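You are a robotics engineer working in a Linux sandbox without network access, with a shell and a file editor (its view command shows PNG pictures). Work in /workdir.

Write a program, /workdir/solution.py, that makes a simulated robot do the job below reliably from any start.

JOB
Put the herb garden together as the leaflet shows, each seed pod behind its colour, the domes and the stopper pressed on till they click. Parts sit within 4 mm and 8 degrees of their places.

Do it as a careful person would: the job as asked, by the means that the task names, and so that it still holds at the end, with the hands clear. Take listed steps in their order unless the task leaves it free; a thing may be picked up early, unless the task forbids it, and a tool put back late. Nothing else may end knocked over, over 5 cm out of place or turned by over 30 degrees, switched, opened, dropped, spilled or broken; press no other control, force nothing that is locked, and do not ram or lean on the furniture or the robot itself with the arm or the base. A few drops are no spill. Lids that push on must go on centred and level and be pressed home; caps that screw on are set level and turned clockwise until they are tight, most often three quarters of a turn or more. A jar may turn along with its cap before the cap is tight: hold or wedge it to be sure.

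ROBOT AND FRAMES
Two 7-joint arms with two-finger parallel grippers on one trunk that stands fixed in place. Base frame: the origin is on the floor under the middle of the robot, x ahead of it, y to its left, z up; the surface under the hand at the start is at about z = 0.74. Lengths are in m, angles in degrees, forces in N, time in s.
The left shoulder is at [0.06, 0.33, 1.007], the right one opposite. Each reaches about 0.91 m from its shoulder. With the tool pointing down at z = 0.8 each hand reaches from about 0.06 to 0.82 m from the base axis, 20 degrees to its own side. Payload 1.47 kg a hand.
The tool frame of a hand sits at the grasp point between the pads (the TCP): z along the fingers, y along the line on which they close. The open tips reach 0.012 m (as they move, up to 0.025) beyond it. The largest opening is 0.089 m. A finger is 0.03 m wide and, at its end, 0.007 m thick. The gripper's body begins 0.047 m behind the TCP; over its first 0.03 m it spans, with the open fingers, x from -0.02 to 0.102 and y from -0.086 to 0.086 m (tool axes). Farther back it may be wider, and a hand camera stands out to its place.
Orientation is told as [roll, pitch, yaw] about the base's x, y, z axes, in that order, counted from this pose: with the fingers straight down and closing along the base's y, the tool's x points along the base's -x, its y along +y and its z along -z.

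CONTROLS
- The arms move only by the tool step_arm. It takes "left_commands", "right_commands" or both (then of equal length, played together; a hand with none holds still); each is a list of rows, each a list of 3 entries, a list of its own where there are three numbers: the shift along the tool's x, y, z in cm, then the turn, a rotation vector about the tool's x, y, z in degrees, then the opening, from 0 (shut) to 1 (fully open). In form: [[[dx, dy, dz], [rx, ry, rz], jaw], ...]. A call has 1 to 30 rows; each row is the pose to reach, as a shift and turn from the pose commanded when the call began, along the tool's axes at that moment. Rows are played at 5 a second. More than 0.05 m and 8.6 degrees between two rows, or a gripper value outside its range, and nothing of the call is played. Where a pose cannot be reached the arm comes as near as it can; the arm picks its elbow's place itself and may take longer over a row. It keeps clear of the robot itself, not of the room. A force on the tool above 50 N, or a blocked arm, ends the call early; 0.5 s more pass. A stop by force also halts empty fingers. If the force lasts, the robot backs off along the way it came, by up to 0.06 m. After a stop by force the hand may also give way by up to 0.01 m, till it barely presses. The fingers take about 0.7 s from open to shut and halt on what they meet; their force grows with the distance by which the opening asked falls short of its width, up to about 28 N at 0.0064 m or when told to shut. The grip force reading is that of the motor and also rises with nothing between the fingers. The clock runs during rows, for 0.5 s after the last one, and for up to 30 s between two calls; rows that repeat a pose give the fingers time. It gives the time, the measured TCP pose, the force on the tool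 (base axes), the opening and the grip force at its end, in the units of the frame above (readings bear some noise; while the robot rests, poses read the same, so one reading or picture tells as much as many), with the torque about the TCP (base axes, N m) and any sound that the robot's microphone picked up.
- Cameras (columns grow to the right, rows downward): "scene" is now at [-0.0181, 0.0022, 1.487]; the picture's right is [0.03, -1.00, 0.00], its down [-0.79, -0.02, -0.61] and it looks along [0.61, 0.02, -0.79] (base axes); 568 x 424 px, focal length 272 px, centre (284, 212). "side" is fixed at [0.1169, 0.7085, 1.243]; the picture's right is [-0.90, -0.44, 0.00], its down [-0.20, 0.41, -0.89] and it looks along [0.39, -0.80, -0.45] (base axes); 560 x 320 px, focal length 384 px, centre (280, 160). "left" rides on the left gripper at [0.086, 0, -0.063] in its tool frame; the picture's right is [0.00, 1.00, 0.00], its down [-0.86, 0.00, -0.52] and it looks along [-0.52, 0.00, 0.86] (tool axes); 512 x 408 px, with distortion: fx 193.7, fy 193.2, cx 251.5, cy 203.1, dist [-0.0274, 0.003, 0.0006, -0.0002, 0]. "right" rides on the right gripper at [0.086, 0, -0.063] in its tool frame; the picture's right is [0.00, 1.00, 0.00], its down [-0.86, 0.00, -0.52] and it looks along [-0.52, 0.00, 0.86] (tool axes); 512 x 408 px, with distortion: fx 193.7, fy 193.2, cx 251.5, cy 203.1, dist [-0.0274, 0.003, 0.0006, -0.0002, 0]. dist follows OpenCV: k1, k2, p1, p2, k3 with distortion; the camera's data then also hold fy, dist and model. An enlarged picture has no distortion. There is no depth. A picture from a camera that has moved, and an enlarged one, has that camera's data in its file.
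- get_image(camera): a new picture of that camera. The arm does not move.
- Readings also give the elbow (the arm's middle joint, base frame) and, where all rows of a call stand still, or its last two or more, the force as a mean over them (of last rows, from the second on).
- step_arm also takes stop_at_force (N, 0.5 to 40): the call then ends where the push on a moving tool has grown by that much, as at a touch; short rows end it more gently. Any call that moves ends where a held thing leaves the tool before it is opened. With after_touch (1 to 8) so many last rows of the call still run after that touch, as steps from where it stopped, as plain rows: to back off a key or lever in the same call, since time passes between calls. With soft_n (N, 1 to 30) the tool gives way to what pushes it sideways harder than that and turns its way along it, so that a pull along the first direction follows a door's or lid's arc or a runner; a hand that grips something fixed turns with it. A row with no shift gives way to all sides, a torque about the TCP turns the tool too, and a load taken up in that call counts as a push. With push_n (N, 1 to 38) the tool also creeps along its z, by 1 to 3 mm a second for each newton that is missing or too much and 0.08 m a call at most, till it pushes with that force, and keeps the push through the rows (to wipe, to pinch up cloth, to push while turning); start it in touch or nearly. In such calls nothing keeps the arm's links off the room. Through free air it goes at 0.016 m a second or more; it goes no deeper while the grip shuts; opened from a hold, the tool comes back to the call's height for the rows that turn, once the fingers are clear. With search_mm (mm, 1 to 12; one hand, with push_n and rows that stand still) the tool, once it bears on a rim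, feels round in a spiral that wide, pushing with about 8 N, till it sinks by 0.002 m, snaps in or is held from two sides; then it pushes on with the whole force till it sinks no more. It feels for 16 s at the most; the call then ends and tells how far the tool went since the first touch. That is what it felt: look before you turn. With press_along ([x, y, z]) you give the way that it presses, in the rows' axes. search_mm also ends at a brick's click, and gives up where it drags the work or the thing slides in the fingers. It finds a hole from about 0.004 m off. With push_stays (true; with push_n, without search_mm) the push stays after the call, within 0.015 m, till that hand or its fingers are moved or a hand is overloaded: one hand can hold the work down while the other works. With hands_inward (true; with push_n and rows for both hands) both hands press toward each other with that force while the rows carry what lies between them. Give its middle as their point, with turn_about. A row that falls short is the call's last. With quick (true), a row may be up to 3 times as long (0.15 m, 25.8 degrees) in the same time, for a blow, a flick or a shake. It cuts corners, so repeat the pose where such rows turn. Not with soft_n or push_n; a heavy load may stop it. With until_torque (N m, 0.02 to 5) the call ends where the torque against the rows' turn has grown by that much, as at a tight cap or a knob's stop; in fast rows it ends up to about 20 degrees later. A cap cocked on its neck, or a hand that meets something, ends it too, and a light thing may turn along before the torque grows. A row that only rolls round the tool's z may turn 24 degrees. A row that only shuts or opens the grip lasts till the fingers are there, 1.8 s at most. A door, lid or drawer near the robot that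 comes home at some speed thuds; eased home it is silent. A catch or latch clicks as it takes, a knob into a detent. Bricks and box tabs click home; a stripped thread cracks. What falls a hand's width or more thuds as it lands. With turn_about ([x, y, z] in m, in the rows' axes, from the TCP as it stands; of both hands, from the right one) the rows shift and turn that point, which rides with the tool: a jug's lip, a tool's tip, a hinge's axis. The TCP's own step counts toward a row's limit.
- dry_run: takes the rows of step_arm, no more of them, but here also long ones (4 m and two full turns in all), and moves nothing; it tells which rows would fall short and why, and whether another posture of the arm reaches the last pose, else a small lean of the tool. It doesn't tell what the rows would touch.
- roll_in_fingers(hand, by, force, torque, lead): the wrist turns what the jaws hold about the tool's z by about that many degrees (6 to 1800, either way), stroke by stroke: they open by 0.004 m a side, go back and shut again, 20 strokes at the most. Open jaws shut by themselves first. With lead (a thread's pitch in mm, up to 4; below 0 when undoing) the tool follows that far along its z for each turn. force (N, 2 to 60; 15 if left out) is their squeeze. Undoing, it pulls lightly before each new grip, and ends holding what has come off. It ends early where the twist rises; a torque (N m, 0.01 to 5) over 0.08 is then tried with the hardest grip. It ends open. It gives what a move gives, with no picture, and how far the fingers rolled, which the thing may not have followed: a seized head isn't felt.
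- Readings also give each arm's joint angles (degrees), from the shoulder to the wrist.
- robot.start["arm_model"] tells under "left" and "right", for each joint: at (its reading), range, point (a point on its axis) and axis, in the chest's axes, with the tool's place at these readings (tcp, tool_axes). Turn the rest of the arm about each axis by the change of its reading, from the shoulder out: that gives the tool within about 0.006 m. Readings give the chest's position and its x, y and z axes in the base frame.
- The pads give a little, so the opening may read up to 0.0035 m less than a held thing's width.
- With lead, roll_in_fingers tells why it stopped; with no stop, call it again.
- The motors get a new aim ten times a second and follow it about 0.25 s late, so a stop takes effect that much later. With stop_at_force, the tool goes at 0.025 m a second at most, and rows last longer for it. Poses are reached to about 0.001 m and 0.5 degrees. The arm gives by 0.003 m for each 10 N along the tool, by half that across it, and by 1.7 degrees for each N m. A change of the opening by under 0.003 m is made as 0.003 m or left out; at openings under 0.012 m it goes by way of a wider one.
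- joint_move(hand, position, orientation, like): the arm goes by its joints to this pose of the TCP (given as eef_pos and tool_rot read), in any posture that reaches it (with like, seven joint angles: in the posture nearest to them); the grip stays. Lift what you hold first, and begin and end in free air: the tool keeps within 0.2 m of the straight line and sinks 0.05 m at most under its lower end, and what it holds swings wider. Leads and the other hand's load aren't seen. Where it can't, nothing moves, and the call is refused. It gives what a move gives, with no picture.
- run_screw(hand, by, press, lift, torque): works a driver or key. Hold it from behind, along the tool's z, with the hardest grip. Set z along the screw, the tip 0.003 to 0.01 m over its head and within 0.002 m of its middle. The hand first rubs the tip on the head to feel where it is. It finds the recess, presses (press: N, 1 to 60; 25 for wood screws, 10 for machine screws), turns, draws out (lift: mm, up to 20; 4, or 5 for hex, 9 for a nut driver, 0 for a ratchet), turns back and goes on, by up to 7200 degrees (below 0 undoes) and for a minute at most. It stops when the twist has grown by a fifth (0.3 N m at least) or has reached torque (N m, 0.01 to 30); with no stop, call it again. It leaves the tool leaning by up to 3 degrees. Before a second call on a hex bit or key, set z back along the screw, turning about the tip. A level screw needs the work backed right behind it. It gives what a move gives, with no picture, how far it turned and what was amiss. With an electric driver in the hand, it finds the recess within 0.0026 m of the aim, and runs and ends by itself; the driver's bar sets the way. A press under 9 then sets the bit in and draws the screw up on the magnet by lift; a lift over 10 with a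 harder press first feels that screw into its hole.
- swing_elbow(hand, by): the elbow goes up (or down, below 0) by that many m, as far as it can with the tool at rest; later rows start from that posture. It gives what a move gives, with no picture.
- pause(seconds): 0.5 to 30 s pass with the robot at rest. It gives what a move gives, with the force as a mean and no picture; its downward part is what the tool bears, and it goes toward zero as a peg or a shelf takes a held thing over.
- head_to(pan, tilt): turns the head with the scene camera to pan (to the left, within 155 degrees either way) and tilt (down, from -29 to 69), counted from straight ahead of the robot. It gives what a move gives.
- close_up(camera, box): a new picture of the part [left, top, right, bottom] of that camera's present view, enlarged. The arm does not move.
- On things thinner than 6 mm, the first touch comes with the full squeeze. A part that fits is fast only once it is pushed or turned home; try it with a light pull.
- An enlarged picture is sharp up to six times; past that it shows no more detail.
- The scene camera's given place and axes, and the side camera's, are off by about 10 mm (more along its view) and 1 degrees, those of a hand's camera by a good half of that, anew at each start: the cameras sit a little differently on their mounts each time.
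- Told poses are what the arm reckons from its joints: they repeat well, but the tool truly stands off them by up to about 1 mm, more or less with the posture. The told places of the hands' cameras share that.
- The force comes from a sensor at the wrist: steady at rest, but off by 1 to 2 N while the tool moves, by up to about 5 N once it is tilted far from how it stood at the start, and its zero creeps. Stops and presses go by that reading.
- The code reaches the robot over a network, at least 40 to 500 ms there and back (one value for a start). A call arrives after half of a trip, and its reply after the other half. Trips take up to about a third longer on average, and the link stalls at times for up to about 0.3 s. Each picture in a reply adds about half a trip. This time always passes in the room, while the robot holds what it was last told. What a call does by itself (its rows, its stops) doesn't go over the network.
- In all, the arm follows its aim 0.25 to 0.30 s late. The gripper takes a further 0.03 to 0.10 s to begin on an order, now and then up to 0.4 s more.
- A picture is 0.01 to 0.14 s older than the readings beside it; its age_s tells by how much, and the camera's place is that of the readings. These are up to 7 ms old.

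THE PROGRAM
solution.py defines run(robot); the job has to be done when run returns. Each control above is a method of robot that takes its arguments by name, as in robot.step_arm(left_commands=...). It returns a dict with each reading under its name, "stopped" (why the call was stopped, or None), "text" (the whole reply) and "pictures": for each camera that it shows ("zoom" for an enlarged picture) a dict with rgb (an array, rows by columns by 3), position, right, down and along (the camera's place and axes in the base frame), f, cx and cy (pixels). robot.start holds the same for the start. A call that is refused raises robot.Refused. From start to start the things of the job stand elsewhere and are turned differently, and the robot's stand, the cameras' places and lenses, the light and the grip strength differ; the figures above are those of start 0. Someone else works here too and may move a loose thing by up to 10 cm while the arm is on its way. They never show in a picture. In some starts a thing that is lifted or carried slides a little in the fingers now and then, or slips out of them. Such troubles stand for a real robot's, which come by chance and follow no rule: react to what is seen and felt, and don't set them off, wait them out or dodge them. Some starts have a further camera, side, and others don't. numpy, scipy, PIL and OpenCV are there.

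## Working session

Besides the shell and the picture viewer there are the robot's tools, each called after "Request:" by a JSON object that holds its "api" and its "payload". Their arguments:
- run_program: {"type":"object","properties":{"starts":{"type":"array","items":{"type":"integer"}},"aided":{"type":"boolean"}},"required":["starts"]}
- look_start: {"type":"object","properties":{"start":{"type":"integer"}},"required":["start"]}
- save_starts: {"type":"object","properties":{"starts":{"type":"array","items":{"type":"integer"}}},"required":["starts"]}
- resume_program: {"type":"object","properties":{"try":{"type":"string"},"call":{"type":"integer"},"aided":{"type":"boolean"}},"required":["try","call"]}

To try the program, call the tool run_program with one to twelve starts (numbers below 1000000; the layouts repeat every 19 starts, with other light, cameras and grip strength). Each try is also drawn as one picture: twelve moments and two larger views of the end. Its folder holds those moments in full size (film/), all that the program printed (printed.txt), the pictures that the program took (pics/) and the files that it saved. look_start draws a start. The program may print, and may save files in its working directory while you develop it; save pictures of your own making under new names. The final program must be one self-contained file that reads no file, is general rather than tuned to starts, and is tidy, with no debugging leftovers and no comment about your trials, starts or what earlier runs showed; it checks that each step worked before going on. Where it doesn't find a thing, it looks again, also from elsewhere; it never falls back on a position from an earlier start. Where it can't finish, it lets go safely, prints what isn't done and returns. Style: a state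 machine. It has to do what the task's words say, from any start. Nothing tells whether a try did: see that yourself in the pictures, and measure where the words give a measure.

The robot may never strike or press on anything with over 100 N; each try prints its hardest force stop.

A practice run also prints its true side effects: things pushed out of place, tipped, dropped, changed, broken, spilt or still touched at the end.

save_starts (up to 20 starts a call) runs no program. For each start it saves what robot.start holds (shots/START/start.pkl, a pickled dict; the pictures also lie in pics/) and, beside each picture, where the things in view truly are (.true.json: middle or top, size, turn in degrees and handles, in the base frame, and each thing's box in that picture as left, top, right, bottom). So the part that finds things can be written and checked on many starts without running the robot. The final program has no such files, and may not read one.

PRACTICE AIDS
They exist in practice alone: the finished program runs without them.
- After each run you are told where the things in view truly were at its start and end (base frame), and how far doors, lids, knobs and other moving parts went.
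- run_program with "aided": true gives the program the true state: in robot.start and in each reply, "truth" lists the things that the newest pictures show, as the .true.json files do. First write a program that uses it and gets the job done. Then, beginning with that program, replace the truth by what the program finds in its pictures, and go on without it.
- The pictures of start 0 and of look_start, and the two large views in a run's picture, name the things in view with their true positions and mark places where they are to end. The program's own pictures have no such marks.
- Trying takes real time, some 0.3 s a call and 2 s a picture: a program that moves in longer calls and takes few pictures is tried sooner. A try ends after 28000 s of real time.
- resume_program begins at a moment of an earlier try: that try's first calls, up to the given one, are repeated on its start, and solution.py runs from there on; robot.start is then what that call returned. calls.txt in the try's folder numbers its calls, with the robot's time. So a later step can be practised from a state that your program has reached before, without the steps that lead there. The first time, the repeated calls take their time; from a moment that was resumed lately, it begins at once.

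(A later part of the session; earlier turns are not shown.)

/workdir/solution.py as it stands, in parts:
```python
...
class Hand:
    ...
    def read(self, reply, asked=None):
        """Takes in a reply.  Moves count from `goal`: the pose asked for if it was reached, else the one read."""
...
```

```bash
cd /workdir/dev; cat p6_machine.py tracer.py mk.sh
```

```text
# ----------------------------------------------------------------------------------------------
# What is known of the table
# ----------------------------------------------------------------------------------------------


class Scene:
    """The garden as far as it is built, the loose parts, and the heights of everything else."""

    def __init__(self):
        self.built, self.loose = {}, []
        self.fixtures = np.zeros(Terrain.SIZE, np.float32)

    def things(self, without=None):
        return [thing for thing in [*self.built.values(), *self.loose] if thing is not without]

    def terrain(self, without=None):
        return Terrain(self.fixtures, self.things(without))

    def place_of(self, seat):
        return self.built["tank"].pose @ seat.pose

    def move_garden(self, motion):
        """Moves all that is built along the table, as far as a motion does."""
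        tank = self.built["tank"].pose
        moved = motion @ tank
        motion = flat_pose(*moved[:2, 3], TABLE, bearing(moved[:3, 0])) @ inverse(tank)
        for thing in self.built.values():
            thing.pose = motion @ thing.pose

    def take_stock(self, views):
        """Finds the tank and all the loose parts anew."""
        self.loose = [thing for thing in self.loose if still_there(views, thing, self.things(thing))]
        if not self.built:
            for tank in detect(views, KINDS["tank"], [], 1):
                self.built["tank"] = tank
        for kind in KINDS.values():
            count = sum(seat.kind is kind and seat.name not in self.built for seat in LEAFLET)
            count -= sum(thing.kind is kind for thing in self.loose)
            if count:
                self.loose += detect(views, kind, self.things(), count)
        self.fixtures = map_fixtures(views, self.things())


# ----------------------------------------------------------------------------------------------
# The job
# ----------------------------------------------------------------------------------------------


class State(enum.Enum):
    CALIBRATE, SURVEY, CHOOSE, APPROACH, GRASP, CARRY, ALIGN, INSERT, RELEASE, PRESS, CHECK, RECOVER, FINISH, DONE = range(14)


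class Gardener:
    """The state machine.  Each state is the method of its name, and returns the state to follow."""

    HOVER = 0.07
    PEEK = 0.035

    def __init__(self, robot):
        self.hands = [Hand(robot, "left"), Hand(robot, "right")]
        self.scene = Scene()
        self.hand = self.hands[0]
        self.seat = self.thing = self.grip = self.held = self.aim = None
        self.views, self.setbacks = [], 0

    def run(self):
        state = State.CALIBRATE
        while state is not State.DONE:
            try:
                state = getattr(self, state.name.lower())()
            except (Setback, self.hand.robot.Refused) as problem:
                print(f"{self.seat.name if self.seat else 'start'}: {problem}")
                self.setbacks += 1
                state = State.DONE if state is State.FINISH else State.RECOVER if self.setbacks < 4 else State.FINISH

    # Getting about

    def travel(self, target, jaw=None):
        """Takes the working hand, with what it holds, over everything to a pose."""
        hand = self.hand
        load = apply(self.held, self.thing.shape.corners[::3]) if hand.held_width else np.zeros((0, 3))
        start, stops = route(hand, target, self.scene.terrain(self.thing if hand.held_width else None), load)
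        if length(start[:3, 3] - hand.pose[:3, 3]) > 3 * MM:
            hand.move(start, rest=0)
        for stop in stops:
            hand.swing(*stop)
        hand.move(target, jaw, rest=2)

    def park(self):
        place = pose((0.35, math.copysign(0.45, self.hand.arm.shoulder[1]), TABLE + 0.36), tool_axes(0))
        if length(place[:3, 3] - self.hand.pose[:3, 3]) > 0.02:
            self.travel(place)

    def use(self, hand):
        if hand is not self.hand:
            self.park()
            self.hand = hand

    def overview(self, hand):
        """Pictures of a hand's half of the table from high above."""
        self.use(hand)
        views = []
        for aside in (0.4, 0.12):
            self.travel(pose((0.41, math.copysign(aside, hand.arm.shoulder[1]), TABLE + 0.36), tool_axes(0, 32)))
            views.append(hand.picture([96, 0, 416, 256]))
        return views

    # States

    def calibrate(self):
        """Finds how each camera sits on its hand, by looking at one large part from several sides."""
        self.scene.fixtures[:] = TABLE + 0.15
        for hand in self.hands[::-1]:
            self.use(hand)
        self.views = []
        for hand in self.hands:
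            views = self.overview(hand)
            hand.wood = wood_tint(views)
            self.scene.fixtures = map_fixtures(views, [])
            marks = [thing for name in ("deck", "lamp") for thing in detect(views, KINDS[name], [], 1)
                     if thing.rating > 0.25 and abs(thing.middle[1] - hand.arm.shoulder[1]) < 0.3]
            if not marks:
                raise Setback(f"the {hand.side} camera shows neither the deck nor the lamp")
            mark = max(marks, key=lambda thing: thing.rating)
            seen = showing(views, mark.middle, 40)
            for heading, lean in ((-100, 0), (0, 25), (10, 0), (80, 0), (155, -15)):
                axes = tool_axes(bearing(mark.middle - hand.arm.shoulder) + heading, lean)
                self.travel(pose(mark.middle - 0.19 * axes[:, 2], axes))
                seen.append(hand.look(mark.middle, mark.shape.radius))
            fits = [Fit([view], mark.shape, mark.pose, (8, 8, 6, 0.7, 0.7, 1.5), pose(mark.middle)) for view in seen]
            hand.mount, gap = solve_mount(fits)
            if gap > 0.8 or min(fit.quality for fit in fits) < 0.3:
                raise Setback(f"the {hand.side} camera's pictures do not agree")
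            self.views += views
        self.scene.take_stock(self.views)
        return State.CHOOSE

    def survey(self):
        hands = sorted(self.hands, key=lambda hand: hand is not self.hand)
        self.scene.take_stock([view for hand in hands for view in self.overview(hand)])
        return State.CHOOSE

    def seat_costs(self, hand, grip, tool, terrain):
        """Tool poses that put the part in its place, with their costs and joints; `tool` is in the part's frame."""
        place = self.scene.place_of(self.seat)
        tools = place @ self.seat.kind.likes @ tool
        if not self.seat.kind.round:
            tools = tools[(place @ self.seat.kind.likes)[:, 2, 2] > 0.9]
        costs, joints = tool_costs(hand, tools, grip.opening, terrain, self.seat.depth + self.PEEK)
        mouth, share = place[:3, 3] + (self.seat.depth + 2 * MM) * UP, np.linspace(0.12, 0.8, 60)[:, None]
        sights = mouth + share * ((tools @ hand.lens)[:, None, :3, 3] + self.seat.depth * UP - mouth)
        return tools, costs + 0.6 * (terrain.headroom(sights) < 0), joints

    def choose(self):
        """Takes the leaflet's next step, and picks the part, the hand and the grip for it."""
        self.seat = next((seat for seat in LEAFLET if seat.name not in self.scene.built), None)
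        if self.seat is None:
            return State.FINISH
        things = [thing for thing in self.scene.loose if thing.kind is self.seat.kind]
        if not things or "tank" not in self.scene.built:
            raise Setback("the part is not in sight")
        self.thing = things[0]
        terrain, plans = self.scene.terrain(self.thing), []
        for hand in self.hands:
            for grip in self.thing.kind.grips:
                tools = self.thing.pose @ self.thing.kind.likes @ grip.tool
                costs, joints = tool_costs(hand, tools, grip.opening, terrain, self.HOVER)
                if np.isfinite(costs).any():
                    _, later, later_joints = self.seat_costs(hand, grip, grip.tool, terrain)
                    turning = np.abs(joints[:, None, 6] - later_joints[:, 6]) + 0.5 * np.abs(joints[:, None, 6] - hand.joints[6])
                    costs = (costs[:, None] + later + turning / 1200).min(1) + grip.cost + 0.1 * (hand is not self.hand)
                    plans.append((costs.min(), hand, grip, self.thing.kind.likes[costs.argmin()]))
        cost, hand, self.grip, like = min(plans, key=lambda plan: plan[0], default=(np.inf, None, None, None))
        if not np.isfinite(cost):
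            raise Setback("no hand can take the part to its place")
        self.thing.pose = self.thing.pose @ like
        self.use(hand)
        return State.APPROACH

    def approach(self):
        """Goes over the part and makes sure of where it is."""
        hand, thing = self.hand, self.thing
        self.travel(raised(thing.pose @ self.grip.tool, self.HOVER), self.grip.opening)
        view = hand.look(thing.middle, max(0.06, thing.shape.radius))
        turns = not thing.kind.round or abs(thing.pose[2, 2]) < 0.9
        fit = Fit([view], thing.shape, thing.pose, (3, 3, 1, 0, 0, 1.5 * turns), pose(thing.middle), self.scene.things(thing))
        if fit.quality < 0.3:
            raise Setback("the part is not where it was")
        thing.pose = fit.pose
        return State.GRASP

    def grasp(self):
        hand, target = self.hand, self.thing.pose @ self.grip.tool
        hand.move(raised(target, min(self.HOVER, self.thing.kind.rests[0].height + 0.01)), rest=0)
        if hand.lower(target, 4) > 2.5 * MM:
            raise Setback("the fingers met something on their way down")
        hand.move(jaw=0, rest=2)
        if abs(hand.opening - self.grip.width) > 3 * MM:
            raise Setback("the fingers did not close on the part")
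        self.held, hand.held_width = inverse(hand.pose) @ self.thing.pose, hand.opening
        hand.move(raised(hand.pose, 0.03), step=0.015, rest=0)
        return State.CARRY

    def carry(self):
        """Brings the part to where the camera sees both it and its place."""
        hand = self.hand
        tools, costs, joints = self.seat_costs(hand, self.grip, inverse(self.held), self.scene.terrain(self.thing))
        costs = costs + np.abs(joints[:, 6] - hand.joints[6]) / 1200
        if not np.isfinite(costs).any():
            raise Setback("the place is out of reach with this grip")
        self.aim = tools[costs.argmin()]
        peek = raised(self.aim, self.seat.depth + self.PEEK)
        if self.seat.name == "deck":
            peek = shifted(peek, -0.05 * self.scene.built["tank"].pose[:3, 1] - (0.03, 0, 0))
        self.travel(peek)
        return State.ALIGN

    def align(self):
        """Measures the part and its place in the same pictures, and brings it just over the place."""
        hand, seat, thing = self.hand, self.seat, self.thing
        host, views = self.scene.built[seat.host], []
        goal = inverse(host.pose) @ self.aim @ self.held
        for round_ in range(4):
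            mouth = (host.pose @ goal)[:3, 3] + seat.depth * UP
            radius = np.clip(thing.shape.radius, 0.07, 0.13) if round_ == 0 or seat.name == "deck" else 0.04
            views.append(hand.look((mouth + (hand.pose @ self.held)[:3, 3]) / 2, radius))
            pads = hand.pose @ pose((0, 0, tip_reach(hand.opening) - 0.006))
            spread = (2, 0.5, 2, 0.4, 3, 0.4) if round_ == 0 else (1, 0.4, 1, 0.3, 0.7, 0.3)
            part = Fit(views[-1:], thing.shape, hand.pose @ self.held, spread, pads)
            thing.pose = part.pose
            leans = 0.7 * (seat.host == "post")
            site = Fit(views, host.shape, host.pose, (3, 3, 0.7, leans, leans, 0.8 * (not host.kind.round)), pose(mouth),
                       [other for other in self.scene.things(host) if other is not thing] + [thing])
            if part.quality < 0.25 or site.quality < 0.25:
                raise Setback("the part or its place is not where it should be")
            self.held = inverse(hand.pose) @ part.pose
            self.aim = site.pose @ goal @ inverse(self.held)
            over = raised(self.aim, seat.depth + 5 * MM)
            if round_ and length(apply(over @ self.held, (0, 0, 0))[:2] - part.pose[:2, 3]) < 0.8 * MM:
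                break
            if round_ == 0:
                hand.move(raised(self.aim, seat.depth + self.PEEK / 2), step=0.03, rest=0)
            hand.move(over, step=0.02, rest=3)
        if seat.host in ("tank", "deck"):
            self.scene.move_garden(site.pose @ inverse(host.pose))
        return State.INSERT

    def insert(self):
        """Lowers the part into its place, feeling for the way in, and pushes it home."""
        hand, seat = self.hand, self.seat
        hand.clicked = False
        ahead = unit(self.aim[:3, 0] * (1, 1, 0))
        aside = np.cross(UP, ahead)
        for x, y in [(0, 0), (0.6, 0), (-0.6, 0), (1.2, 0), (-1.2, 0), (0, 0.6), (0, -0.6), (1.8, 0), (-1.8, 0)]:
            target = shifted(self.aim, MM * (x * ahead + y * aside))
            hand.move(raised(target, seat.depth + 3 * MM), rest=2)
            idle = hand.force
            short = hand.lower(raised(target, -3 * MM)) - 3 * MM
            if seat.force and not seat.clicks:
                hand.press(seat.force, idle)
            elif short > 3.5 * MM or seat.name == "deck":
                hand.press(5, idle, soft_n=1.5)
            if hand.pose[2, 3] - target[2, 3] < 3.5 * MM:
                break
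        else:
            raise Setback("the part does not go in")
        if seat.clicks and not hand.clicked:
            hand.press(seat.force, idle)
        return State.RELEASE

    def release(self):
        hand = self.hand
        self.thing.pose = self.aim @ self.held
        hand.held_width = 0.0
        hand.move(jaw=self.grip.opening)
        hand.move(raised(hand.pose, self.HOVER), step=0.025, rest=2)
        return State.PRESS if self.seat.clicks and not hand.clicked else State.CHECK

    def press(self):
        """Presses the part on with the shut finger tips until it clicks."""
        hand, axes = self.hand, self.aim[:3, :3]
        top = self.thing.pose[:3, 3] + self.thing.kind.rests[0].height * UP
        corner = -0.015 * np.sign(axes[2, 0]) * (abs(axes[2, 0]) > 0.08)
        target = pose(top - axes @ (corner, 0, tip_reach(0)), axes)
        hand.move(raised(target, 0.03), jaw=0)
        hand.move(raised(target, 0.008), rest=2)
        idle = hand.force
        hand.lower(raised(target, -4 * MM))
        for force in (28, 38):
            if not hand.clicked:
                hand.press(force, idle)
        hand.move(raised(self.aim, self.HOVER), jaw=self.grip.opening, rest=3)
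        if not hand.clicked:
            raise Setback("the part does not click")
        return State.CHECK

    def check(self):
        """Makes sure that the part sits in its place."""
        thing = self.thing
        view = self.hand.look(thing.middle, max(0.05, thing.shape.radius))
        fit = Fit([view], thing.shape, thing.pose, (1.5, 1.5, 1, 1.5, 1.5, 1.0 * (not thing.kind.round)),
                  pose(thing.pose[:3, 3]), self.scene.things(thing))
        tilt = angle_between(fit.pose[:3, 2], UP)
        if fit.quality < 0.25 or length(fit.change[:3]) > 4 or tilt > (0.7 if self.seat.name == "deck" else 5):
            raise Setback("the part does not sit in its place")
        self.scene.loose.remove(thing)
        self.scene.built[self.seat.name] = thing
        thing.pose = self.scene.place_of(self.seat)
        return State.CHOOSE

    def recover(self):
        hand = self.hand
        if hand.held_width:
            return State.CARRY
        hand.move(jaw=FULL_OPENING if hand.pose[2, 3] > TABLE + 0.15 else self.grip.opening)
        hand.move(raised(hand.pose, 0.05))
        return State.SURVEY if self.scene.built else State.CALIBRATE

    def finish(self):
        self.park()
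        left = [seat.name for seat in LEAFLET if seat.name not in self.scene.built]
        print("Not done: " + ", ".join(left) if left else "The herb garden is put together.")
        return State.DONE


def run(robot):
    Gardener(robot).run()


# ======== development trace (not part of the program) ========
import os, time, pickle
np.set_printoptions(precision=2, suppress=True, linewidth=200)
_T = dict(truth={}, n=0, state='', t=0, all=None, fits=[])
_print = print; _log = open('log.txt', 'w')
def print(*a):
    _print(*a, file=_log, flush=True)
    if not str(a[0]).startswith(('  ', '[')): _print(f'[{_T["n"]}]', *a)
def _truth(lst):
    out = []
    for t in lst:
        n = t['name']; x, y, z = t['centre']
        if 'tray' in n or 'leaf' in n: continue
        out.append((n, np.array(t['centre']), t['yaw'], t['tilt'], t['foot_top_z']))
    return out
class _Rb:
    def __init__(s, r): s._r = r; s.start = r.start; s.Refused = r.Refused
    def __getattr__(s, k):
        f = getattr(s._r, k)
        def g(**kw):
            r = f(**kw); _T['n'] += 1; _T['t'] = r.get('time_s', _T['t']); _T['last'] = r
            if r.get('heard') or (r.get('stopped') and 'stop_at_force' not in kw): print('    call' if r.get('heard') == 'snap' else 'call', _T['n'], k, 'heard', r.get('heard'), 'stopped', r.get('stopped'))
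            if k == 'close_up': _T['truth'] = r.get('truth') or []
            return r
        return g
def _wrap_state(name):
    f = getattr(Gardener, name)
    def g(self):
        _T['state'] = name; _T['g'] = self
        if name in ('choose', 'recover', 'survey', 'finish', 'press'): print(f'[{_T["n"]} {_T["t"]:.0f}s cpu{time.process_time():.0f}] {name}')
        r = f(self)
        if name == 'choose' and r.name == 'APPROACH':
            T = self.thing.pose @ self.grip.tool
            print('  ==', self.seat.name, self.hand.side, 'at', self.thing.middle * 1000, 'heading %.0f lean %.0f' % (bearing(np.cross(T[:3, 1], UP)), math.degrees(math.asin(T[2, 0]))))
        if name == 'grasp': print('    call', _T['n'], 'width %.1f' % (self.hand.opening * 1000))
        if name == 'carry': T = self.aim; print('    call', _T['n'], 'place heading %.0f lean %.0f' % (bearing(np.cross(T[:3, 1], UP)), math.degrees(math.asin(T[2, 0]))), self.hand.joints.round())
        return r
    setattr(Gardener, name, g)
for _s in State:
    if _s.name != 'DONE': _wrap_state(_s.name.lower())
_fit = Fit.__init__
def _fit2(self, views, shape, guess, spread, frame=None, others=(), **kw):
    _fit(self, views, shape, guess, spread, frame, others, **kw)
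    import sys
    if sys._getframe(1).f_code.co_name == 'detect' or not views: return
    name = [k for k, v in globals().items() if v is shape and k.isupper()][0]
    print(f'    {_T["n"]} {_T["state"]:8s} {name:7s} q{self.quality:.2f} n{self.count} d{self.change}')
    v = views[-1]; fn = f'f{_T["n"]:03d}_{_T["state"]}.jpg'
    im = cv2.imread(fn) if os.path.exists(fn) else np.clip(v.image, 0, 255).astype('u1')[..., ::-1].copy()
    for u, w in v.edge_points(shape, self.pose, others, 150)[1]: cv2.circle(im, (int(u * 16), int(w * 16)), 12, (0, 0, 255), -1, cv2.LINE_AA, 4)
    cv2.imwrite(fn, im, [cv2.IMWRITE_JPEG_QUALITY, 92])
    _T['fits'].append(dict(n=_T['n'], state=_T['state'], name=name, views=[u.n for u in views], guess=guess, spread=spread, frame=frame, pose=self.pose, q=self.quality,
                           others=[(o.kind.name, o.pose) for o in others]))
Fit.__init__ = _fit2
_view = View.__init__
_T['views'] = {}
def _view2(self, picture, hand):
    _view(self, picture, hand); self.n = _T['n']
    _T['views'][self.n] = dict({k: v for k, v in picture.items() if k != 'rgb'}, T=hand.pose, w=hand.opening, side=hand.side, state=_T['state'], truth=_T['truth'])
View.__init__ = _view2
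_lower = Hand.lower
def _lower2(self, target, *a, **kw):
    r = _lower(self, target, *a, **kw); print(f'    {_T["n"]} {_T["state"]:8s} lower -> {r * 1000:.1f} F{self.force}'); return r
Hand.lower = _lower2
_press = Hand.press
def _press2(self, force, idle, **kw):
    p = self.pose[:3, 3]; r = _press(self, force, idle, **kw); print(f'    {_T["n"]} {_T["state"]:8s} press {force} idle{idle} moved{(self.pose[:3, 3] - p) * 1000} F{self.force}'); return r
Hand.press = _press2
_stock = Scene.take_stock
def _stock2(self, *a, **kw):
    r = _stock(self, *a, **kw); print('    stock', *[f'{t.kind.name}{(t.middle * 1000).round().astype(int)}t{math.degrees(math.acos(min(1, t.pose[2, 2]))):.0f}r{getattr(t, "rating", 0):.2f}' for t in self.things() if t in self.loose or t.kind.name == 'tank']); return r
Scene.take_stock = _stock2
_sm = solve_mount
def solve_mount(fits):
    M, gap = _sm(fits); print('    mount', M[:3, 3] * 1000, turn_vector(M[:3, :3]), 'gap %.2f' % gap); return M, gap
_run = run
def run(robot):
    try: _run(_Rb(robot))
    finally:
        g = _T.get('g')
        pickle.dump(dict(fits=_T['fits'], views=_T['views'], hands={h.side: (h.mount, h.wood, h.lens) for h in g.hands}), open('trace.pkl', 'wb'))
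#!/bin/bash
cd /workdir/dev
cat p1_geom.py kin.py p2_shape.py p2b_parts.py p2c_kinds.py p3_vision.py p3b_find.py p4_hand.py p5_plan.py p6_machine.py > core.py
cat core.py dbg.py > lib1.py
cat core.py tracer.py > ../solution.py
```

```bash
cd /workdir/dev; ./mk.sh; python -c "import ast;ast.parse(open('../solution.py').read())"; ls ../runs | tail -5
```

```text
017_start6
017_start8
018_start0
019_start0
020_start0
```

Request:
{"api": "run_program", "payload": {"starts": [0,1,2,3,4,5,6,14], "aided": true}}

```text
start 0: the program ran to its end; ended at 647 s after 413 calls; force stops 0; side effects: none; picture: runs/021_start0/film.png
truly, at the start (base frame, m): herb garden tank middle [0.582, -0.07, 0.775], turned -90.0 degrees; filter cartridge middle [0.623, 0.33, 0.77], turned -87.0 degrees; grow deck middle [0.519, 0.191, 0.76], turned 3.0 degrees; net basket middle [0.396, 0.317, 0.766], turned -87.0 degrees; basil seed pod middle [0.388, -0.4, 0.772], turned -91.0 degrees; net basket middle [0.472, 0.321, 0.766], turned -87.0 degrees; chive seed pod middle [0.389, -0.275, 0.772], turned -91.0 degrees; net basket middle [0.548, 0.326, 0.766], turned -87.0 degrees; thyme seed pod middle [0.388, -0.337, 0.772], turned -91.0 degrees; lamp post middle [0.509, -0.484, 0.752], turned -91.0 degrees; grow lamp middle [0.54, -0.393, 0.761], turned 179.0 degrees; sprouting dome middle [0.633, -0.275, 0.761], turned -91.0 degrees; sprouting dome middle [0.556, -0.274, 0.761], turned -91.0 degrees; sprouting dome middle [0.466, -0.273, 0.761], turned -91.0 degrees; filler stopper middle [0.457, -0.429, 0.755], turned -91.0 degrees; brown parts tray middle [0.51, -0.372, 0.747], turned -91.0 degrees
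truly, at the end (base frame, m): herb garden tank middle [0.583, -0.069, 0.775], turned -90.0 degrees; filter cartridge middle [0.592, -0.032, 0.773], turned 108.0 degrees; grow deck middle [0.569, -0.069, 0.818], turned -91.0 degrees; net basket middle [0.557, -0.144, 0.804], turned -43.0 degrees; basil seed pod middle [0.559, 0.005, 0.814], turned -23.0 degrees; net basket middle [0.559, -0.069, 0.804], turned -117.0 degrees; chive seed pod middle [0.559, -0.069, 0.814], turned -76.0 degrees; net basket middle [0.559, 0.005, 0.804], turned -115.0 degrees; thyme seed pod middle [0.558, -0.144, 0.814], turned -76.0 degrees; lamp post middle [0.641, -0.07, 0.865], turned -90.0 degrees; grow lamp middle [0.595, -0.07, 0.948], turned -90.0 degrees; sprouting dome middle [0.559, 0.005, 0.834], turned -61.0 degrees; sprouting dome middle [0.559, -0.069, 0.834], turned -61.0 degrees; sprouting dome middle [0.557, -0.144, 0.834], turned -91.0 degrees; filler stopper middle [0.599, -0.181, 0.817], turned -61.0 degrees; brown parts tray middle [0.51, -0.372, 0.747], turned -91.0 degrees
[53] start: the right camera's pictures do not agree
[413] The herb garden is put together.

start 1: the program ran to its end; ended at 678 s after 422 calls; force stops 0; side effects: garden dome0 is still touched; picture: runs/021_start1/film.png
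truly, at the start (base frame, m): herb garden tank middle [0.504, 0.152, 0.775], turned 22.0 degrees; filter cartridge middle [0.649, 0.527, 0.77], turned -88.0 degrees; grow deck middle [0.541, 0.39, 0.76], turned 2.0 degrees; net basket middle [0.422, 0.519, 0.766], turned -88.0 degrees; basil seed pod middle [0.411, -0.224, 0.772], turned -85.0 degrees; net basket middle [0.498, 0.522, 0.766], turned -88.0 degrees; chive seed pod middle [0.4, -0.099, 0.772], turned -85.0 degrees; net basket middle [0.574, 0.524, 0.766], turned -88.0 degrees; thyme seed pod middle [0.406, -0.161, 0.772], turned -85.0 degrees; lamp post middle [0.54, -0.294, 0.752], turned -85.0 degrees; grow lamp middle [0.562, -0.201, 0.761], turned -175.0 degrees; sprouting dome middle [0.643, -0.074, 0.761], turned -85.0 degrees; sprouting dome middle [0.566, -0.081, 0.761], turned -85.0 degrees; sprouting dome middle [0.476, -0.089, 0.761], turned -85.0 degrees; filler stopper middle [0.483, -0.245, 0.755], turned -85.0 degrees; brown parts tray middle [0.53, -0.183, 0.747], turned -85.0 degrees
truly, at the end (base frame, m): herb garden tank middle [0.504, 0.155, 0.775], turned 23.0 degrees; filter cartridge middle [0.467, 0.148, 0.773], turned -125.0 degrees; grow deck middle [0.509, 0.143, 0.818], turned 23.0 degrees; net basket middle [0.444, 0.104, 0.804], turned -140.0 degrees; basil seed pod middle [0.444, 0.104, 0.814], turned -62.0 degrees; net basket middle [0.581, 0.163, 0.804], turned -156.0 degrees; chive seed pod middle [0.512, 0.133, 0.814], turned -62.0 degrees; net basket middle [0.512, 0.134, 0.804], turned -124.0 degrees; thyme seed pod middle [0.582, 0.163, 0.814], turned -93.0 degrees; lamp post middle [0.54, -0.294, 0.752], turned -85.0 degrees; grow lamp middle [0.562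, -0.201, 0.761], turned -175.0 degrees; sprouting dome middle [0.344, 0.45, 1.079], turned -14.0 degrees; sprouting dome middle [0.444, 0.104, 0.834], turned -80.0 degrees; sprouting dome middle [0.512, 0.134, 0.834], turned -61.0 degrees; filler stopper middle [0.483, -0.245, 0.755], turned -85.0 degrees; brown parts tray middle [0.539, 0.445, 0.747], turned -88.0 degrees
[57] filter: the fingers did not close on the part
[333] thyme dome: the part does not go in
[376] thyme dome: the part does not go in
[419] thyme dome: the part does not go in
[422] Not done: thyme dome, stopper, post, lamp

start 2: the program ran to its end; ended at 555 s after 337 calls; force stops 0; side effects: garden post is still touched; picture: runs/021_start2/film.png
truly, at the start (base frame, m): herb garden tank middle [0.529, 0.104, 0.775], turned 166.0 degrees; filter cartridge middle [0.633, 0.459, 0.77], turned -94.0 degrees; grow deck middle [0.512, 0.334, 0.76], turned -4.0 degrees; net basket middle [0.406, 0.475, 0.766], turned -94.0 degrees; basil seed pod middle [0.409, -0.255, 0.772], turned -90.0 degrees; net basket middle [0.482, 0.469, 0.766], turned -94.0 degrees; chive seed pod middle [0.41, -0.13, 0.772], turned -90.0 degrees; net basket middle [0.558, 0.464, 0.766], turned -94.0 degrees; thyme seed pod middle [0.41, -0.192, 0.772], turned -90.0 degrees; lamp post middle [0.531, -0.337, 0.752], turned -90.0 degrees; grow lamp middle [0.561, -0.246, 0.761], turned 180.0 degrees; sprouting dome middle [0.654, -0.127, 0.761], turned -90.0 degrees; sprouting dome middle [0.577, -0.127, 0.761], turned -90.0 degrees; sprouting dome middle [0.499, -0.138, 0.761], turned -22.0 degrees; filler stopper middle [0.479, -0.283, 0.755], turned -90.0 degrees; brown parts tray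 middle [0.531, -0.225, 0.747], turned -90.0 degrees
truly, at the end (base frame, m): herb garden tank middle [0.534, 0.107, 0.775], turned 165.0 degrees; filter cartridge middle [0.569, 0.089, 0.773], turned -34.0 degrees; grow deck middle [0.538, 0.121, 0.818], turned 165.0 degrees; net basket middle [0.468, 0.148, 0.804], turned -147.0 degrees; basil seed pod middle [0.611, 0.111, 0.814], turned -43.0 degrees; net basket middle [0.612, 0.111, 0.804], turned -140.0 degrees; chive seed pod middle [0.54, 0.129, 0.814], turned -60.0 degrees; net basket middle [0.54, 0.129, 0.804], turned -123.0 degrees; thyme seed pod middle [0.467, 0.148, 0.814], turned -62.0 degrees; lamp post middle [0.53, -0.337, 0.823], turned -90.0 degrees; grow lamp middle [0.561, -0.246, 0.761], turned 180.0 degrees; sprouting dome middle [0.468, 0.148, 0.834], turned -60.0 degrees; sprouting dome middle [0.612, 0.111, 0.834], turned -75.0 degrees; sprouting dome middle [0.54, 0.129, 0.834], turned 8.0 degrees; filler stopper middle [0.422, 0.119, 0.817], turned -135.0 degrees; brown parts tray middle [0.531, -0.225, 0.747], turned -90.0 degrees
[192] thyme pod: the part is not in sight
[333] post: it found no way there; nothing moved
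[333] post: it found no way there; nothing moved
[333] post: it found no way there; nothing moved
[333] post: it found no way there; nothing moved

start 3: the program ran to its end; ended at 722 s after 388 calls; force stops 0; side effects: garden dome0 is still touched; picture: runs/021_start3/film.png
truly, at the start (base frame, m): herb garden tank middle [0.513, 0.099, 0.775], turned 178.0 degrees; filter cartridge middle [0.653, 0.459, 0.77], turned -92.0 degrees; grow deck middle [0.536, 0.331, 0.76], turned -2.0 degrees; net basket middle [0.426, 0.468, 0.766], turned -92.0 degrees; basil seed pod middle [0.418, -0.25, 0.772], turned -82.0 degrees; net basket middle [0.502, 0.465, 0.766], turned -92.0 degrees; chive seed pod middle [0.4, -0.126, 0.772], turned -82.0 degrees; net basket middle [0.578, 0.462, 0.766], turned -92.0 degrees; thyme seed pod middle [0.409, -0.188, 0.772], turned -82.0 degrees; lamp post middle [0.551, -0.313, 0.752], turned -82.0 degrees; grow lamp middle [0.567, -0.219, 0.761], turned -172.0 degrees; sprouting dome middle [0.641, -0.088, 0.761], turned -82.0 degrees; sprouting dome middle [0.565, -0.099, 0.761], turned -82.0 degrees; sprouting dome middle [0.461, -0.107, 0.761], turned -167.0 degrees; filler stopper middle [0.491, -0.268, 0.755], turned -82.0 degrees; brown parts tray middle [0.535, -0.203, 0.747], turned -82.0 degrees
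truly, at the end (base frame, m): herb garden tank middle [0.513, 0.099, 0.775], turned 178.0 degrees; filter cartridge middle [0.551, 0.088, 0.773], turned -154.0 degrees; grow deck middle [0.513, 0.113, 0.818], turned 178.0 degrees; net basket middle [0.512, 0.123, 0.804], turned -144.0 degrees; basil seed pod middle [0.588, 0.119, 0.814], turned -40.0 degrees; net basket middle [0.588, 0.12, 0.804], turned -126.0 degrees; chive seed pod middle [0.512, 0.123, 0.814], turned -31.0 degrees; net basket middle [0.438, 0.126, 0.804], turned -124.0 degrees; thyme seed pod middle [0.439, 0.125, 0.814], turned -53.0 degrees; lamp post middle [0.551, -0.313, 0.752], turned -82.0 degrees; grow lamp middle [0.567, -0.219, 0.761], turned -172.0 degrees; sprouting dome middle [0.344, -0.45, 1.078], turned -39.0 degrees; sprouting dome middle [0.588, 0.12, 0.834], turned -69.0 degrees; sprouting dome middle [0.461, -0.107, 0.761], turned -167.0 degrees; filler stopper middle [0.491, -0.268, 0.755], turned -82.0 degrees; brown parts tray middle [0.538, 0.386, 0.747], turned -92.0 degrees
[191] thyme pod: the part is not in sight
[299] chive dome: the part does not go in
[342] chive dome: the part does not go in
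[385] chive dome: the part does not go in
[388] Not done: chive dome, thyme dome, stopper, post, lamp

start 4: the program ran to its end; ended at 639 s after 396 calls; force stops 0; side effects: garden dome2 is still touched; picture: runs/021_start4/film.png
truly, at the start (base frame, m): herb garden tank middle [0.55, 0.078, 0.775], turned -3.0 degrees; filter cartridge middle [0.667, 0.444, 0.77], turned -89.0 degrees; grow deck middle [0.558, 0.308, 0.76], turned 1.0 degrees; net basket middle [0.44, 0.439, 0.766], turned -89.0 degrees; basil seed pod middle [0.434, -0.293, 0.772], turned -90.0 degrees; net basket middle [0.516, 0.441, 0.766], turned -89.0 degrees; chive seed pod middle [0.433, -0.168, 0.772], turned -90.0 degrees; net basket middle [0.592, 0.442, 0.766], turned -89.0 degrees; thyme seed pod middle [0.433, -0.23, 0.772], turned -90.0 degrees; lamp post middle [0.556, -0.374, 0.752], turned -90.0 degrees; grow lamp middle [0.586, -0.282, 0.761], turned -180.0 degrees; sprouting dome middle [0.677, -0.163, 0.761], turned -90.0 degrees; sprouting dome middle [0.6, -0.163, 0.761], turned -90.0 degrees; sprouting dome middle [0.521, -0.153, 0.761], turned 39.0 degrees; filler stopper middle [0.504, -0.32, 0.755], turned -90.0 degrees; brown parts tray middle [0.556, -0.262, 0.747], turned -90.0 degrees
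truly, at the end (base frame, m): herb garden tank middle [0.548, 0.077, 0.775], turned -2.0 degrees; filter cartridge middle [0.511, 0.086, 0.773], turned 179.0 degrees; grow deck middle [0.546, 0.062, 0.818], turned -2.0 degrees; net basket middle [0.471, 0.054, 0.804], turned -119.0 degrees; basil seed pod middle [0.47, 0.054, 0.814], turned -114.0 degrees; net basket middle [0.622, 0.05, 0.804], turned -121.0 degrees; chive seed pod middle [0.547, 0.052, 0.814], turned -77.0 degrees; net basket middle [0.547, 0.052, 0.804], turned -151.0 degrees; thyme seed pod middle [0.622, 0.05, 0.814], turned -107.0 degrees; lamp post middle [0.556, -0.374, 0.752], turned -90.0 degrees; grow lamp middle [0.586, -0.282, 0.761], turned -180.0 degrees; sprouting dome middle [0.677, -0.163, 0.761], turned -90.0 degrees; sprouting dome middle [0.6, -0.163, 0.761], turned -90.0 degrees; sprouting dome middle [0.343, -0.45, 1.079], turned 24.0 degrees; filler stopper middle [0.504, -0.32, 0.755], turned -90.0 degrees; brown parts tray middle [0.557, 0.363, 0.747], turned -89.0 degrees
[264] basil dome: the part does not go in
[307] basil dome: the part does not go in
[350] basil dome: the part does not go in
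[393] basil dome: the part does not go in
[396] Not done: basil dome, chive dome, thyme dome, stopper, post, lamp

start 5: the program ran to its end; ended at 701 s after 447 calls; force stops 0; side effects: garden dome0 is still touched; picture: runs/021_start5/film.png
truly, at the start (base frame, m): herb garden tank middle [0.534, 0.027, 0.775], turned -38.0 degrees; filter cartridge middle [0.636, 0.426, 0.77], turned -89.0 degrees; grow deck middle [0.526, 0.291, 0.76], turned 1.0 degrees; net basket middle [0.409, 0.423, 0.766], turned -89.0 degrees; basil seed pod middle [0.41, -0.305, 0.772], turned -90.0 degrees; net basket middle [0.485, 0.424, 0.766], turned -89.0 degrees; chive seed pod middle [0.41, -0.18, 0.772], turned -90.0 degrees; net basket middle [0.561, 0.425, 0.766], turned -89.0 degrees; thyme seed pod middle [0.41, -0.242, 0.772], turned -90.0 degrees; lamp post middle [0.532, -0.387, 0.752], turned -90.0 degrees; grow lamp middle [0.562, -0.296, 0.761], turned -180.0 degrees; sprouting dome middle [0.654, -0.177, 0.761], turned -90.0 degrees; sprouting dome middle [0.58, -0.168, 0.761], turned -54.0 degrees; sprouting dome middle [0.487, -0.177, 0.761], turned -90.0 degrees; filler stopper middle [0.48, -0.333, 0.755], turned -90.0 degrees; brown parts tray middle [0.532, -0.275, 0.747], turned -90.0 degrees
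truly, at the end (base frame, m): herb garden tank middle [0.535, 0.025, 0.775], turned -40.0 degrees; filter cartridge middle [0.512, 0.055, 0.773], turned 141.0 degrees; grow deck middle [0.526, 0.014, 0.818], turned -40.0 degrees; net basket middle [0.578, -0.042, 0.804], turned -125.0 degrees; basil seed pod middle [0.462, 0.054, 0.814], turned -39.0 degrees; net basket middle [0.52, 0.007, 0.804], turned -68.0 degrees; chive seed pod middle [0.52, 0.007, 0.814], turned -99.0 degrees; net basket middle [0.461, 0.054, 0.804], turned -106.0 degrees; thyme seed pod middle [0.578, -0.042, 0.814], turned -71.0 degrees; lamp post middle [0.532, -0.387, 0.752], turned -90.0 degrees; grow lamp middle [0.562, -0.296, 0.761], turned 180.0 degrees; sprouting dome middle [0.343, -0.45, 1.079], turned -149.0 degrees; sprouting dome middle [0.52, 0.007, 0.834], turned -32.0 degrees; sprouting dome middle [0.461, 0.054, 0.834], turned -54.0 degrees; filler stopper middle [0.48, -0.333, 0.755], turned -90.0 degrees; brown parts tray middle [0.525, 0.346, 0.747], turned -89.0 degrees
[315] thyme dome: the part does not go in
[358] thyme dome: the part does not go in
[401] thyme dome: the part does not go in
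[444] thyme dome: the part does not go in
[447] Not done: thyme dome, stopper, post, lamp

start 6: the program ran to its end; ended at 751 s after 425 calls; force stops 0; side effects: garden dome2 is still touched; picture: runs/021_start6/film.png
truly, at the start (base frame, m): herb garden tank middle [0.546, -0.108, 0.775], turned -12.0 degrees; filter cartridge middle [0.634, 0.275, 0.77], turned -90.0 degrees; grow deck middle [0.521, 0.143, 0.76], turned 0.0 degrees; net basket middle [0.407, 0.276, 0.766], turned -90.0 degrees; basil seed pod middle [0.387, -0.413, 0.772], turned -88.0 degrees; net basket middle [0.483, 0.276, 0.766], turned -90.0 degrees; chive seed pod middle [0.383, -0.288, 0.772], turned -88.0 degrees; net basket middle [0.559, 0.276, 0.766], turned -90.0 degrees; thyme seed pod middle [0.385, -0.35, 0.772], turned -88.0 degrees; lamp post middle [0.511, -0.491, 0.752], turned -88.0 degrees; grow lamp middle [0.539, -0.399, 0.761], turned -178.0 degrees; sprouting dome middle [0.627, -0.278, 0.761], turned -88.0 degrees; sprouting dome middle [0.55, -0.28, 0.761], turned -88.0 degrees; sprouting dome middle [0.46, -0.283, 0.761], turned -88.0 degrees; filler stopper middle [0.458, -0.439, 0.755], turned -88.0 degrees; brown parts tray middle [0.508, -0.38, 0.747], turned -88.0 degrees
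truly, at the end (base frame, m): herb garden tank middle [0.547, -0.11, 0.775], turned -12.0 degrees; filter cartridge middle [0.513, -0.094, 0.773], turned -162.0 degrees; grow deck middle [0.544, -0.124, 0.818], turned -12.0 degrees; net basket middle [0.616, -0.149, 0.804], turned -132.0 degrees; basil seed pod middle [0.468, -0.117, 0.814], turned -41.0 degrees; net basket middle [0.541, -0.134, 0.804], turned -116.0 degrees; chive seed pod middle [0.542, -0.134, 0.814], turned 11.0 degrees; net basket middle [0.469, -0.117, 0.804], turned -118.0 degrees; thyme seed pod middle [0.616, -0.148, 0.814], turned -40.0 degrees; lamp post middle [0.511, -0.491, 0.752], turned -88.0 degrees; grow lamp middle [0.539, -0.399, 0.761], turned -178.0 degrees; sprouting dome middle [0.627, -0.278, 0.761], turned -88.0 degrees; sprouting dome middle [0.469, -0.117, 0.834], turned -55.0 degrees; sprouting dome middle [0.343, -0.45, 1.077], turned -163.0 degrees; filler stopper middle [0.458, -0.439, 0.755], turned -88.0 degrees; brown parts tray middle [0.508, -0.38, 0.747], turned -88.0 degrees
[293] chive dome: the part does not go in
[336] chive dome: the part does not go in
[379] chive dome: the part does not go in
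[422] chive dome: the part does not go in
[425] Not done: chive dome, thyme dome, stopper, post, lamp

start 14: the program ran to its end; ended at 746 s after 389 calls; force stops 0; side effects: none; picture: runs/021_start14/film.png
truly, at the start (base frame, m): herb garden tank middle [0.665, 0.029, 0.775], turned -162.0 degrees; filter cartridge middle [0.735, 0.431, 0.77], turned -87.0 degrees; grow deck middle [0.63, 0.292, 0.76], turned 3.0 degrees; net basket middle [0.508, 0.418, 0.766], turned -87.0 degrees; basil seed pod middle [0.491, -0.283, 0.772], turned -94.0 degrees; net basket middle [0.584, 0.423, 0.766], turned -87.0 degrees; chive seed pod middle [0.499, -0.158, 0.772], turned -94.0 degrees; net basket middle [0.66, 0.427, 0.766], turned -87.0 degrees; thyme seed pod middle [0.495, -0.22, 0.772], turned -94.0 degrees; lamp post middle [0.607, -0.373, 0.752], turned -94.0 degrees; grow lamp middle [0.643, -0.284, 0.761], turned 176.0 degrees; sprouting dome middle [0.743, -0.172, 0.761], turned -94.0 degrees; sprouting dome middle [0.666, -0.166, 0.761], turned -94.0 degrees; sprouting dome middle [0.576, -0.16, 0.761], turned -94.0 degrees; filler stopper middle [0.559, -0.315, 0.755], turned -94.0 degrees; brown parts tray middle [0.627, 0.347, 0.747], turned -87.0 degrees
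truly, at the end (base frame, m): herb garden tank middle [0.671, 0.031, 0.775], turned -162.0 degrees; filter cartridge middle [0.71, 0.034, 0.775], turned -158.0 degrees; grow deck middle [0.667, 0.043, 0.818], turned -162.0 degrees; net basket middle [0.663, 0.052, 0.804], turned -129.0 degrees; basil seed pod middle [0.734, 0.076, 0.814], turned -61.0 degrees; net basket middle [0.734, 0.076, 0.804], turned -113.0 degrees; chive seed pod middle [0.663, 0.052, 0.814], turned -76.0 degrees; net basket middle [0.592, 0.029, 0.804], turned -110.0 degrees; thyme seed pod middle [0.591, 0.028, 0.814], turned -74.0 degrees; lamp post middle [0.607, -0.373, 0.752], turned -94.0 degrees; grow lamp middle [0.643, -0.284, 0.761], turned 176.0 degrees; sprouting dome middle [0.663, 0.052, 0.834], turned -76.0 degrees; sprouting dome middle [0.592, 0.029, 0.834], turned -75.0 degrees; sprouting dome middle [0.734, 0.076, 0.834], turned -74.0 degrees; filler stopper middle [0.57, -0.021, 0.817], turned -91.0 degrees
[105] basil basket: the fingers did not close on the part
[355] post: no hand can take the part to its place
[371] post: no hand can take the part to its place
[387] post: no hand can take the part to its place
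[389] Not done: post, lamp
```

```bash
cd /workdir/runs; sed -n 1,60p 021_start1/log.txt | cut -c1-260; echo ......; grep -n "thyme dome" 021_start1/log.txt | head
```

```text
    26 calibrate DECK    q0.89 n238 d[ 0.2  -0.21 -0.85  0.11  0.02 -0.05]
    26 calibrate DECK    q0.81 n273 d[-0.12  0.33 -0.26 -0.27 -0.2  -0.07]
    26 calibrate DECK    q0.87 n421 d[ 3.7   0.47  0.22 -0.14 -0.08 -0.16]
    26 calibrate DECK    q0.91 n423 d[ 0.29 -2.02 -1.02  0.32  0.03 -0.09]
    26 calibrate DECK    q0.90 n433 d[ 1.35 -2.36  0.41  0.24 -0.11 -0.16]
    26 calibrate DECK    q0.89 n421 d[ 3.11 -3.82 -0.12  0.27  0.17 -0.11]
    26 calibrate DECK    q0.88 n432 d[ 4.55 -1.93  0.99 -0.03  0.36 -0.29]
    mount [-2.09 -3.81  1.38] [-0.1   0.43  0.1 ] gap 0.35
    49 calibrate LAMP    q0.65 n99 d[ 0.86  1.77 -2.23  0.17 -0.1  -0.02]
    49 calibrate LAMP    q0.84 n97 d[ 0.4  -1.28 -5.56 -0.07 -0.07  0.1 ]
    49 calibrate LAMP    q0.82 n259 d[ 3.51 -8.16 -2.86  0.07 -0.37 -0.17]
    49 calibrate LAMP    q0.86 n247 d[-1.34 -2.75 -2.03  0.02 -0.03  0.  ]
    49 calibrate LAMP    q0.91 n223 d[-2.04 -3.12 -2.12  0.37  0.17 -0.22]
    49 calibrate LAMP    q0.91 n245 d[-5.88 -7.05 -3.2   0.19  0.38 -0.2 ]
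    49 calibrate LAMP    q0.93 n218 d[ -2.82 -12.03  -2.64   0.03   0.29  -0.36]
    mount [ 0.92  1.79 -0.22] [ 0.09  0.8  -0.07] gap 0.37
    stock tank[503 154 775]t0r0.41 deck[540 390 759]t0r0.62 lamp[ 561 -201  762]t0r0.53 post[ 540 -295  753]t90r0.50 filter[648 527 770]t0r0.45 basket[421 519 766]t0r0.47 basket[573 524 766]t0r0.45 basket[497 522 766]t0r0.43 basil[ 410 -224  773]t0r0.32 chive[
[49 72s cpu33] choose
  == filter left at [648.06 527.   769.83] heading 180 lean 0
    54 approach FILTER  q0.59 n226 d[-0.67  0.04  0.63  0.    0.    0.  ]
    56 grasp    lower -> 0.4 F[-0.2  0.1  0.3]
filter: the fingers did not close on the part
[57 113s cpu33] recover
[59 116s cpu33] survey
    73 survey   DECK    q0.82 n513 d[ 0.2  -0.01 -0.61  0.   -0.   -0.01]
    73 survey   LAMP    q0.63 n291 d[-0.05 -0.09  0.24 -0.    0.    0.03]
    73 survey   POST    q0.64 n126 d[-0.13  0.    0.09  0.    0.   -0.05]
    73 survey   FILTER  q0.11 n46 d[ 0.57 -0.33  0.07 -0.    0.   -0.  ]
    73 survey   BASKET  q0.62 n71 d[ 0.03  0.22 -0.08  0.    0.   -0.  ]
    73 survey   BASKET  q0.55 n71 d[ 0.12  0.26 -0.06  0.    0.   -0.  ]
    73 survey   BASKET  q0.56 n69 d[ 0.06  0.12 -0.03 -0.    0.   -0.  ]
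    73 survey   POD     q0.77 n132 d[ 0.12  0.09  0.28  0.   -0.   -0.  ]
    73 survey   POD     q0.74 n135 d[ 0.09 -0.19  0.33  0.    0.   -0.01]
    73 survey   POD     q0.76 n134 d[ 0.19 -0.01  0.39  0.    0.   -0.01]
    73 survey   STOPPER q0.60 n86 d[-0.02 -0.    0.31  0.    0.   -0.  ]
    73 survey   DOME    q0.43 n184 d[ 0.04 -0.2   0.08  0.    0.   -0.01]
    73 survey   DOME    q0.44 n185 d[ 0.2  -0.17  0.08  0.    0.   -0.01]
    73 survey   DOME    q0.41 n180 d[0.24 0.26 0.33 0.   0.   0.  ]
    stock tank[503 154 775]t0r0.41 deck[540 390 759]t0r0.62 lamp[ 561 -201  762]t0r0.53 post[ 540 -295  753]t90r0.50 basket[421 519 766]t0r0.47 basket[573 524 766]t0r0.45 basket[497 522 766]t0r0.43 basil[ 410 -224  773]t0r0.32 chive[399 -99 773]t0r0.44 thyme[ 
[73 134s cpu37] choose
  == filter left at [627.08 478.81 769.8 ] heading 150 lean 0
    78 approach FILTER  q0.66 n226 d[-0.15 -0.07  1.15  0.    0.    0.  ]
    80 grasp    lower -> 0.1 F[-0.2  0.3  0.4]
    call 82 width 31.6
    call 85 place heading 113 lean 0 [ 19.   5.   5. 132.  -0.  43. -43.]
    86 align    FILTER  q0.73 n174 d[ 0.51 -0.22 -0.35  0.02  0.21  0.02]
    86 align    TANK    q0.55 n234 d[-0.36  0.14  0.71  0.    0.   -0.56]
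    89 align    FILTER  q0.73 n212 d[-0.21  0.26  0.23 -0.13 -0.05  0.01]
    89 align    TANK    q0.57 n511 d[-0.38  0.52  0.43  0.    0.   -0.57]
    91 insert   lower -> 9.3 F[-0.5 -0.1 -3.2]
    93 insert   press 20 idle[-0.2  0.3  0.3] moved[-0.2  0.3 -5.7] F[0.9 1.1 0.9]
    96 check    FILTER  q0.69 n271 d[-0.95  1.07  0.44  0.57  0.49  0.  ]
[96 172s cpu38] choose
  == deck left at [540.08 390.33 759.27] heading -178 lean 0
    99 approach DECK    q0.87 n387 d[ 0.15  0.18  0.29 -0.    0.    0.09]
    101 grasp    lower -> 0.1 F[-0.1  0.4  0.5]
    call 103 width 13.3
    call 106 place heading -158 lean -0 [ 21.   6.   5. 124.  -1.  50.  48.]
    107 align    DECK    q0.73 n292 d[-0.17 -0.78 -0.4   0.02  0.11  0.  ]
    107 align    TANK    q0.77 n102 d[-3.23  2.81 -0.24  0.    0.    0.09]
......
173:  == thyme dome left at [642.3  -74.32 761.9 ] heading 105 lean 20
200:thyme dome: the part does not go in
225:thyme dome: the part does not go in
250:thyme dome: the part does not go in
252:Not done: thyme dome, stopper, post, lamp
```

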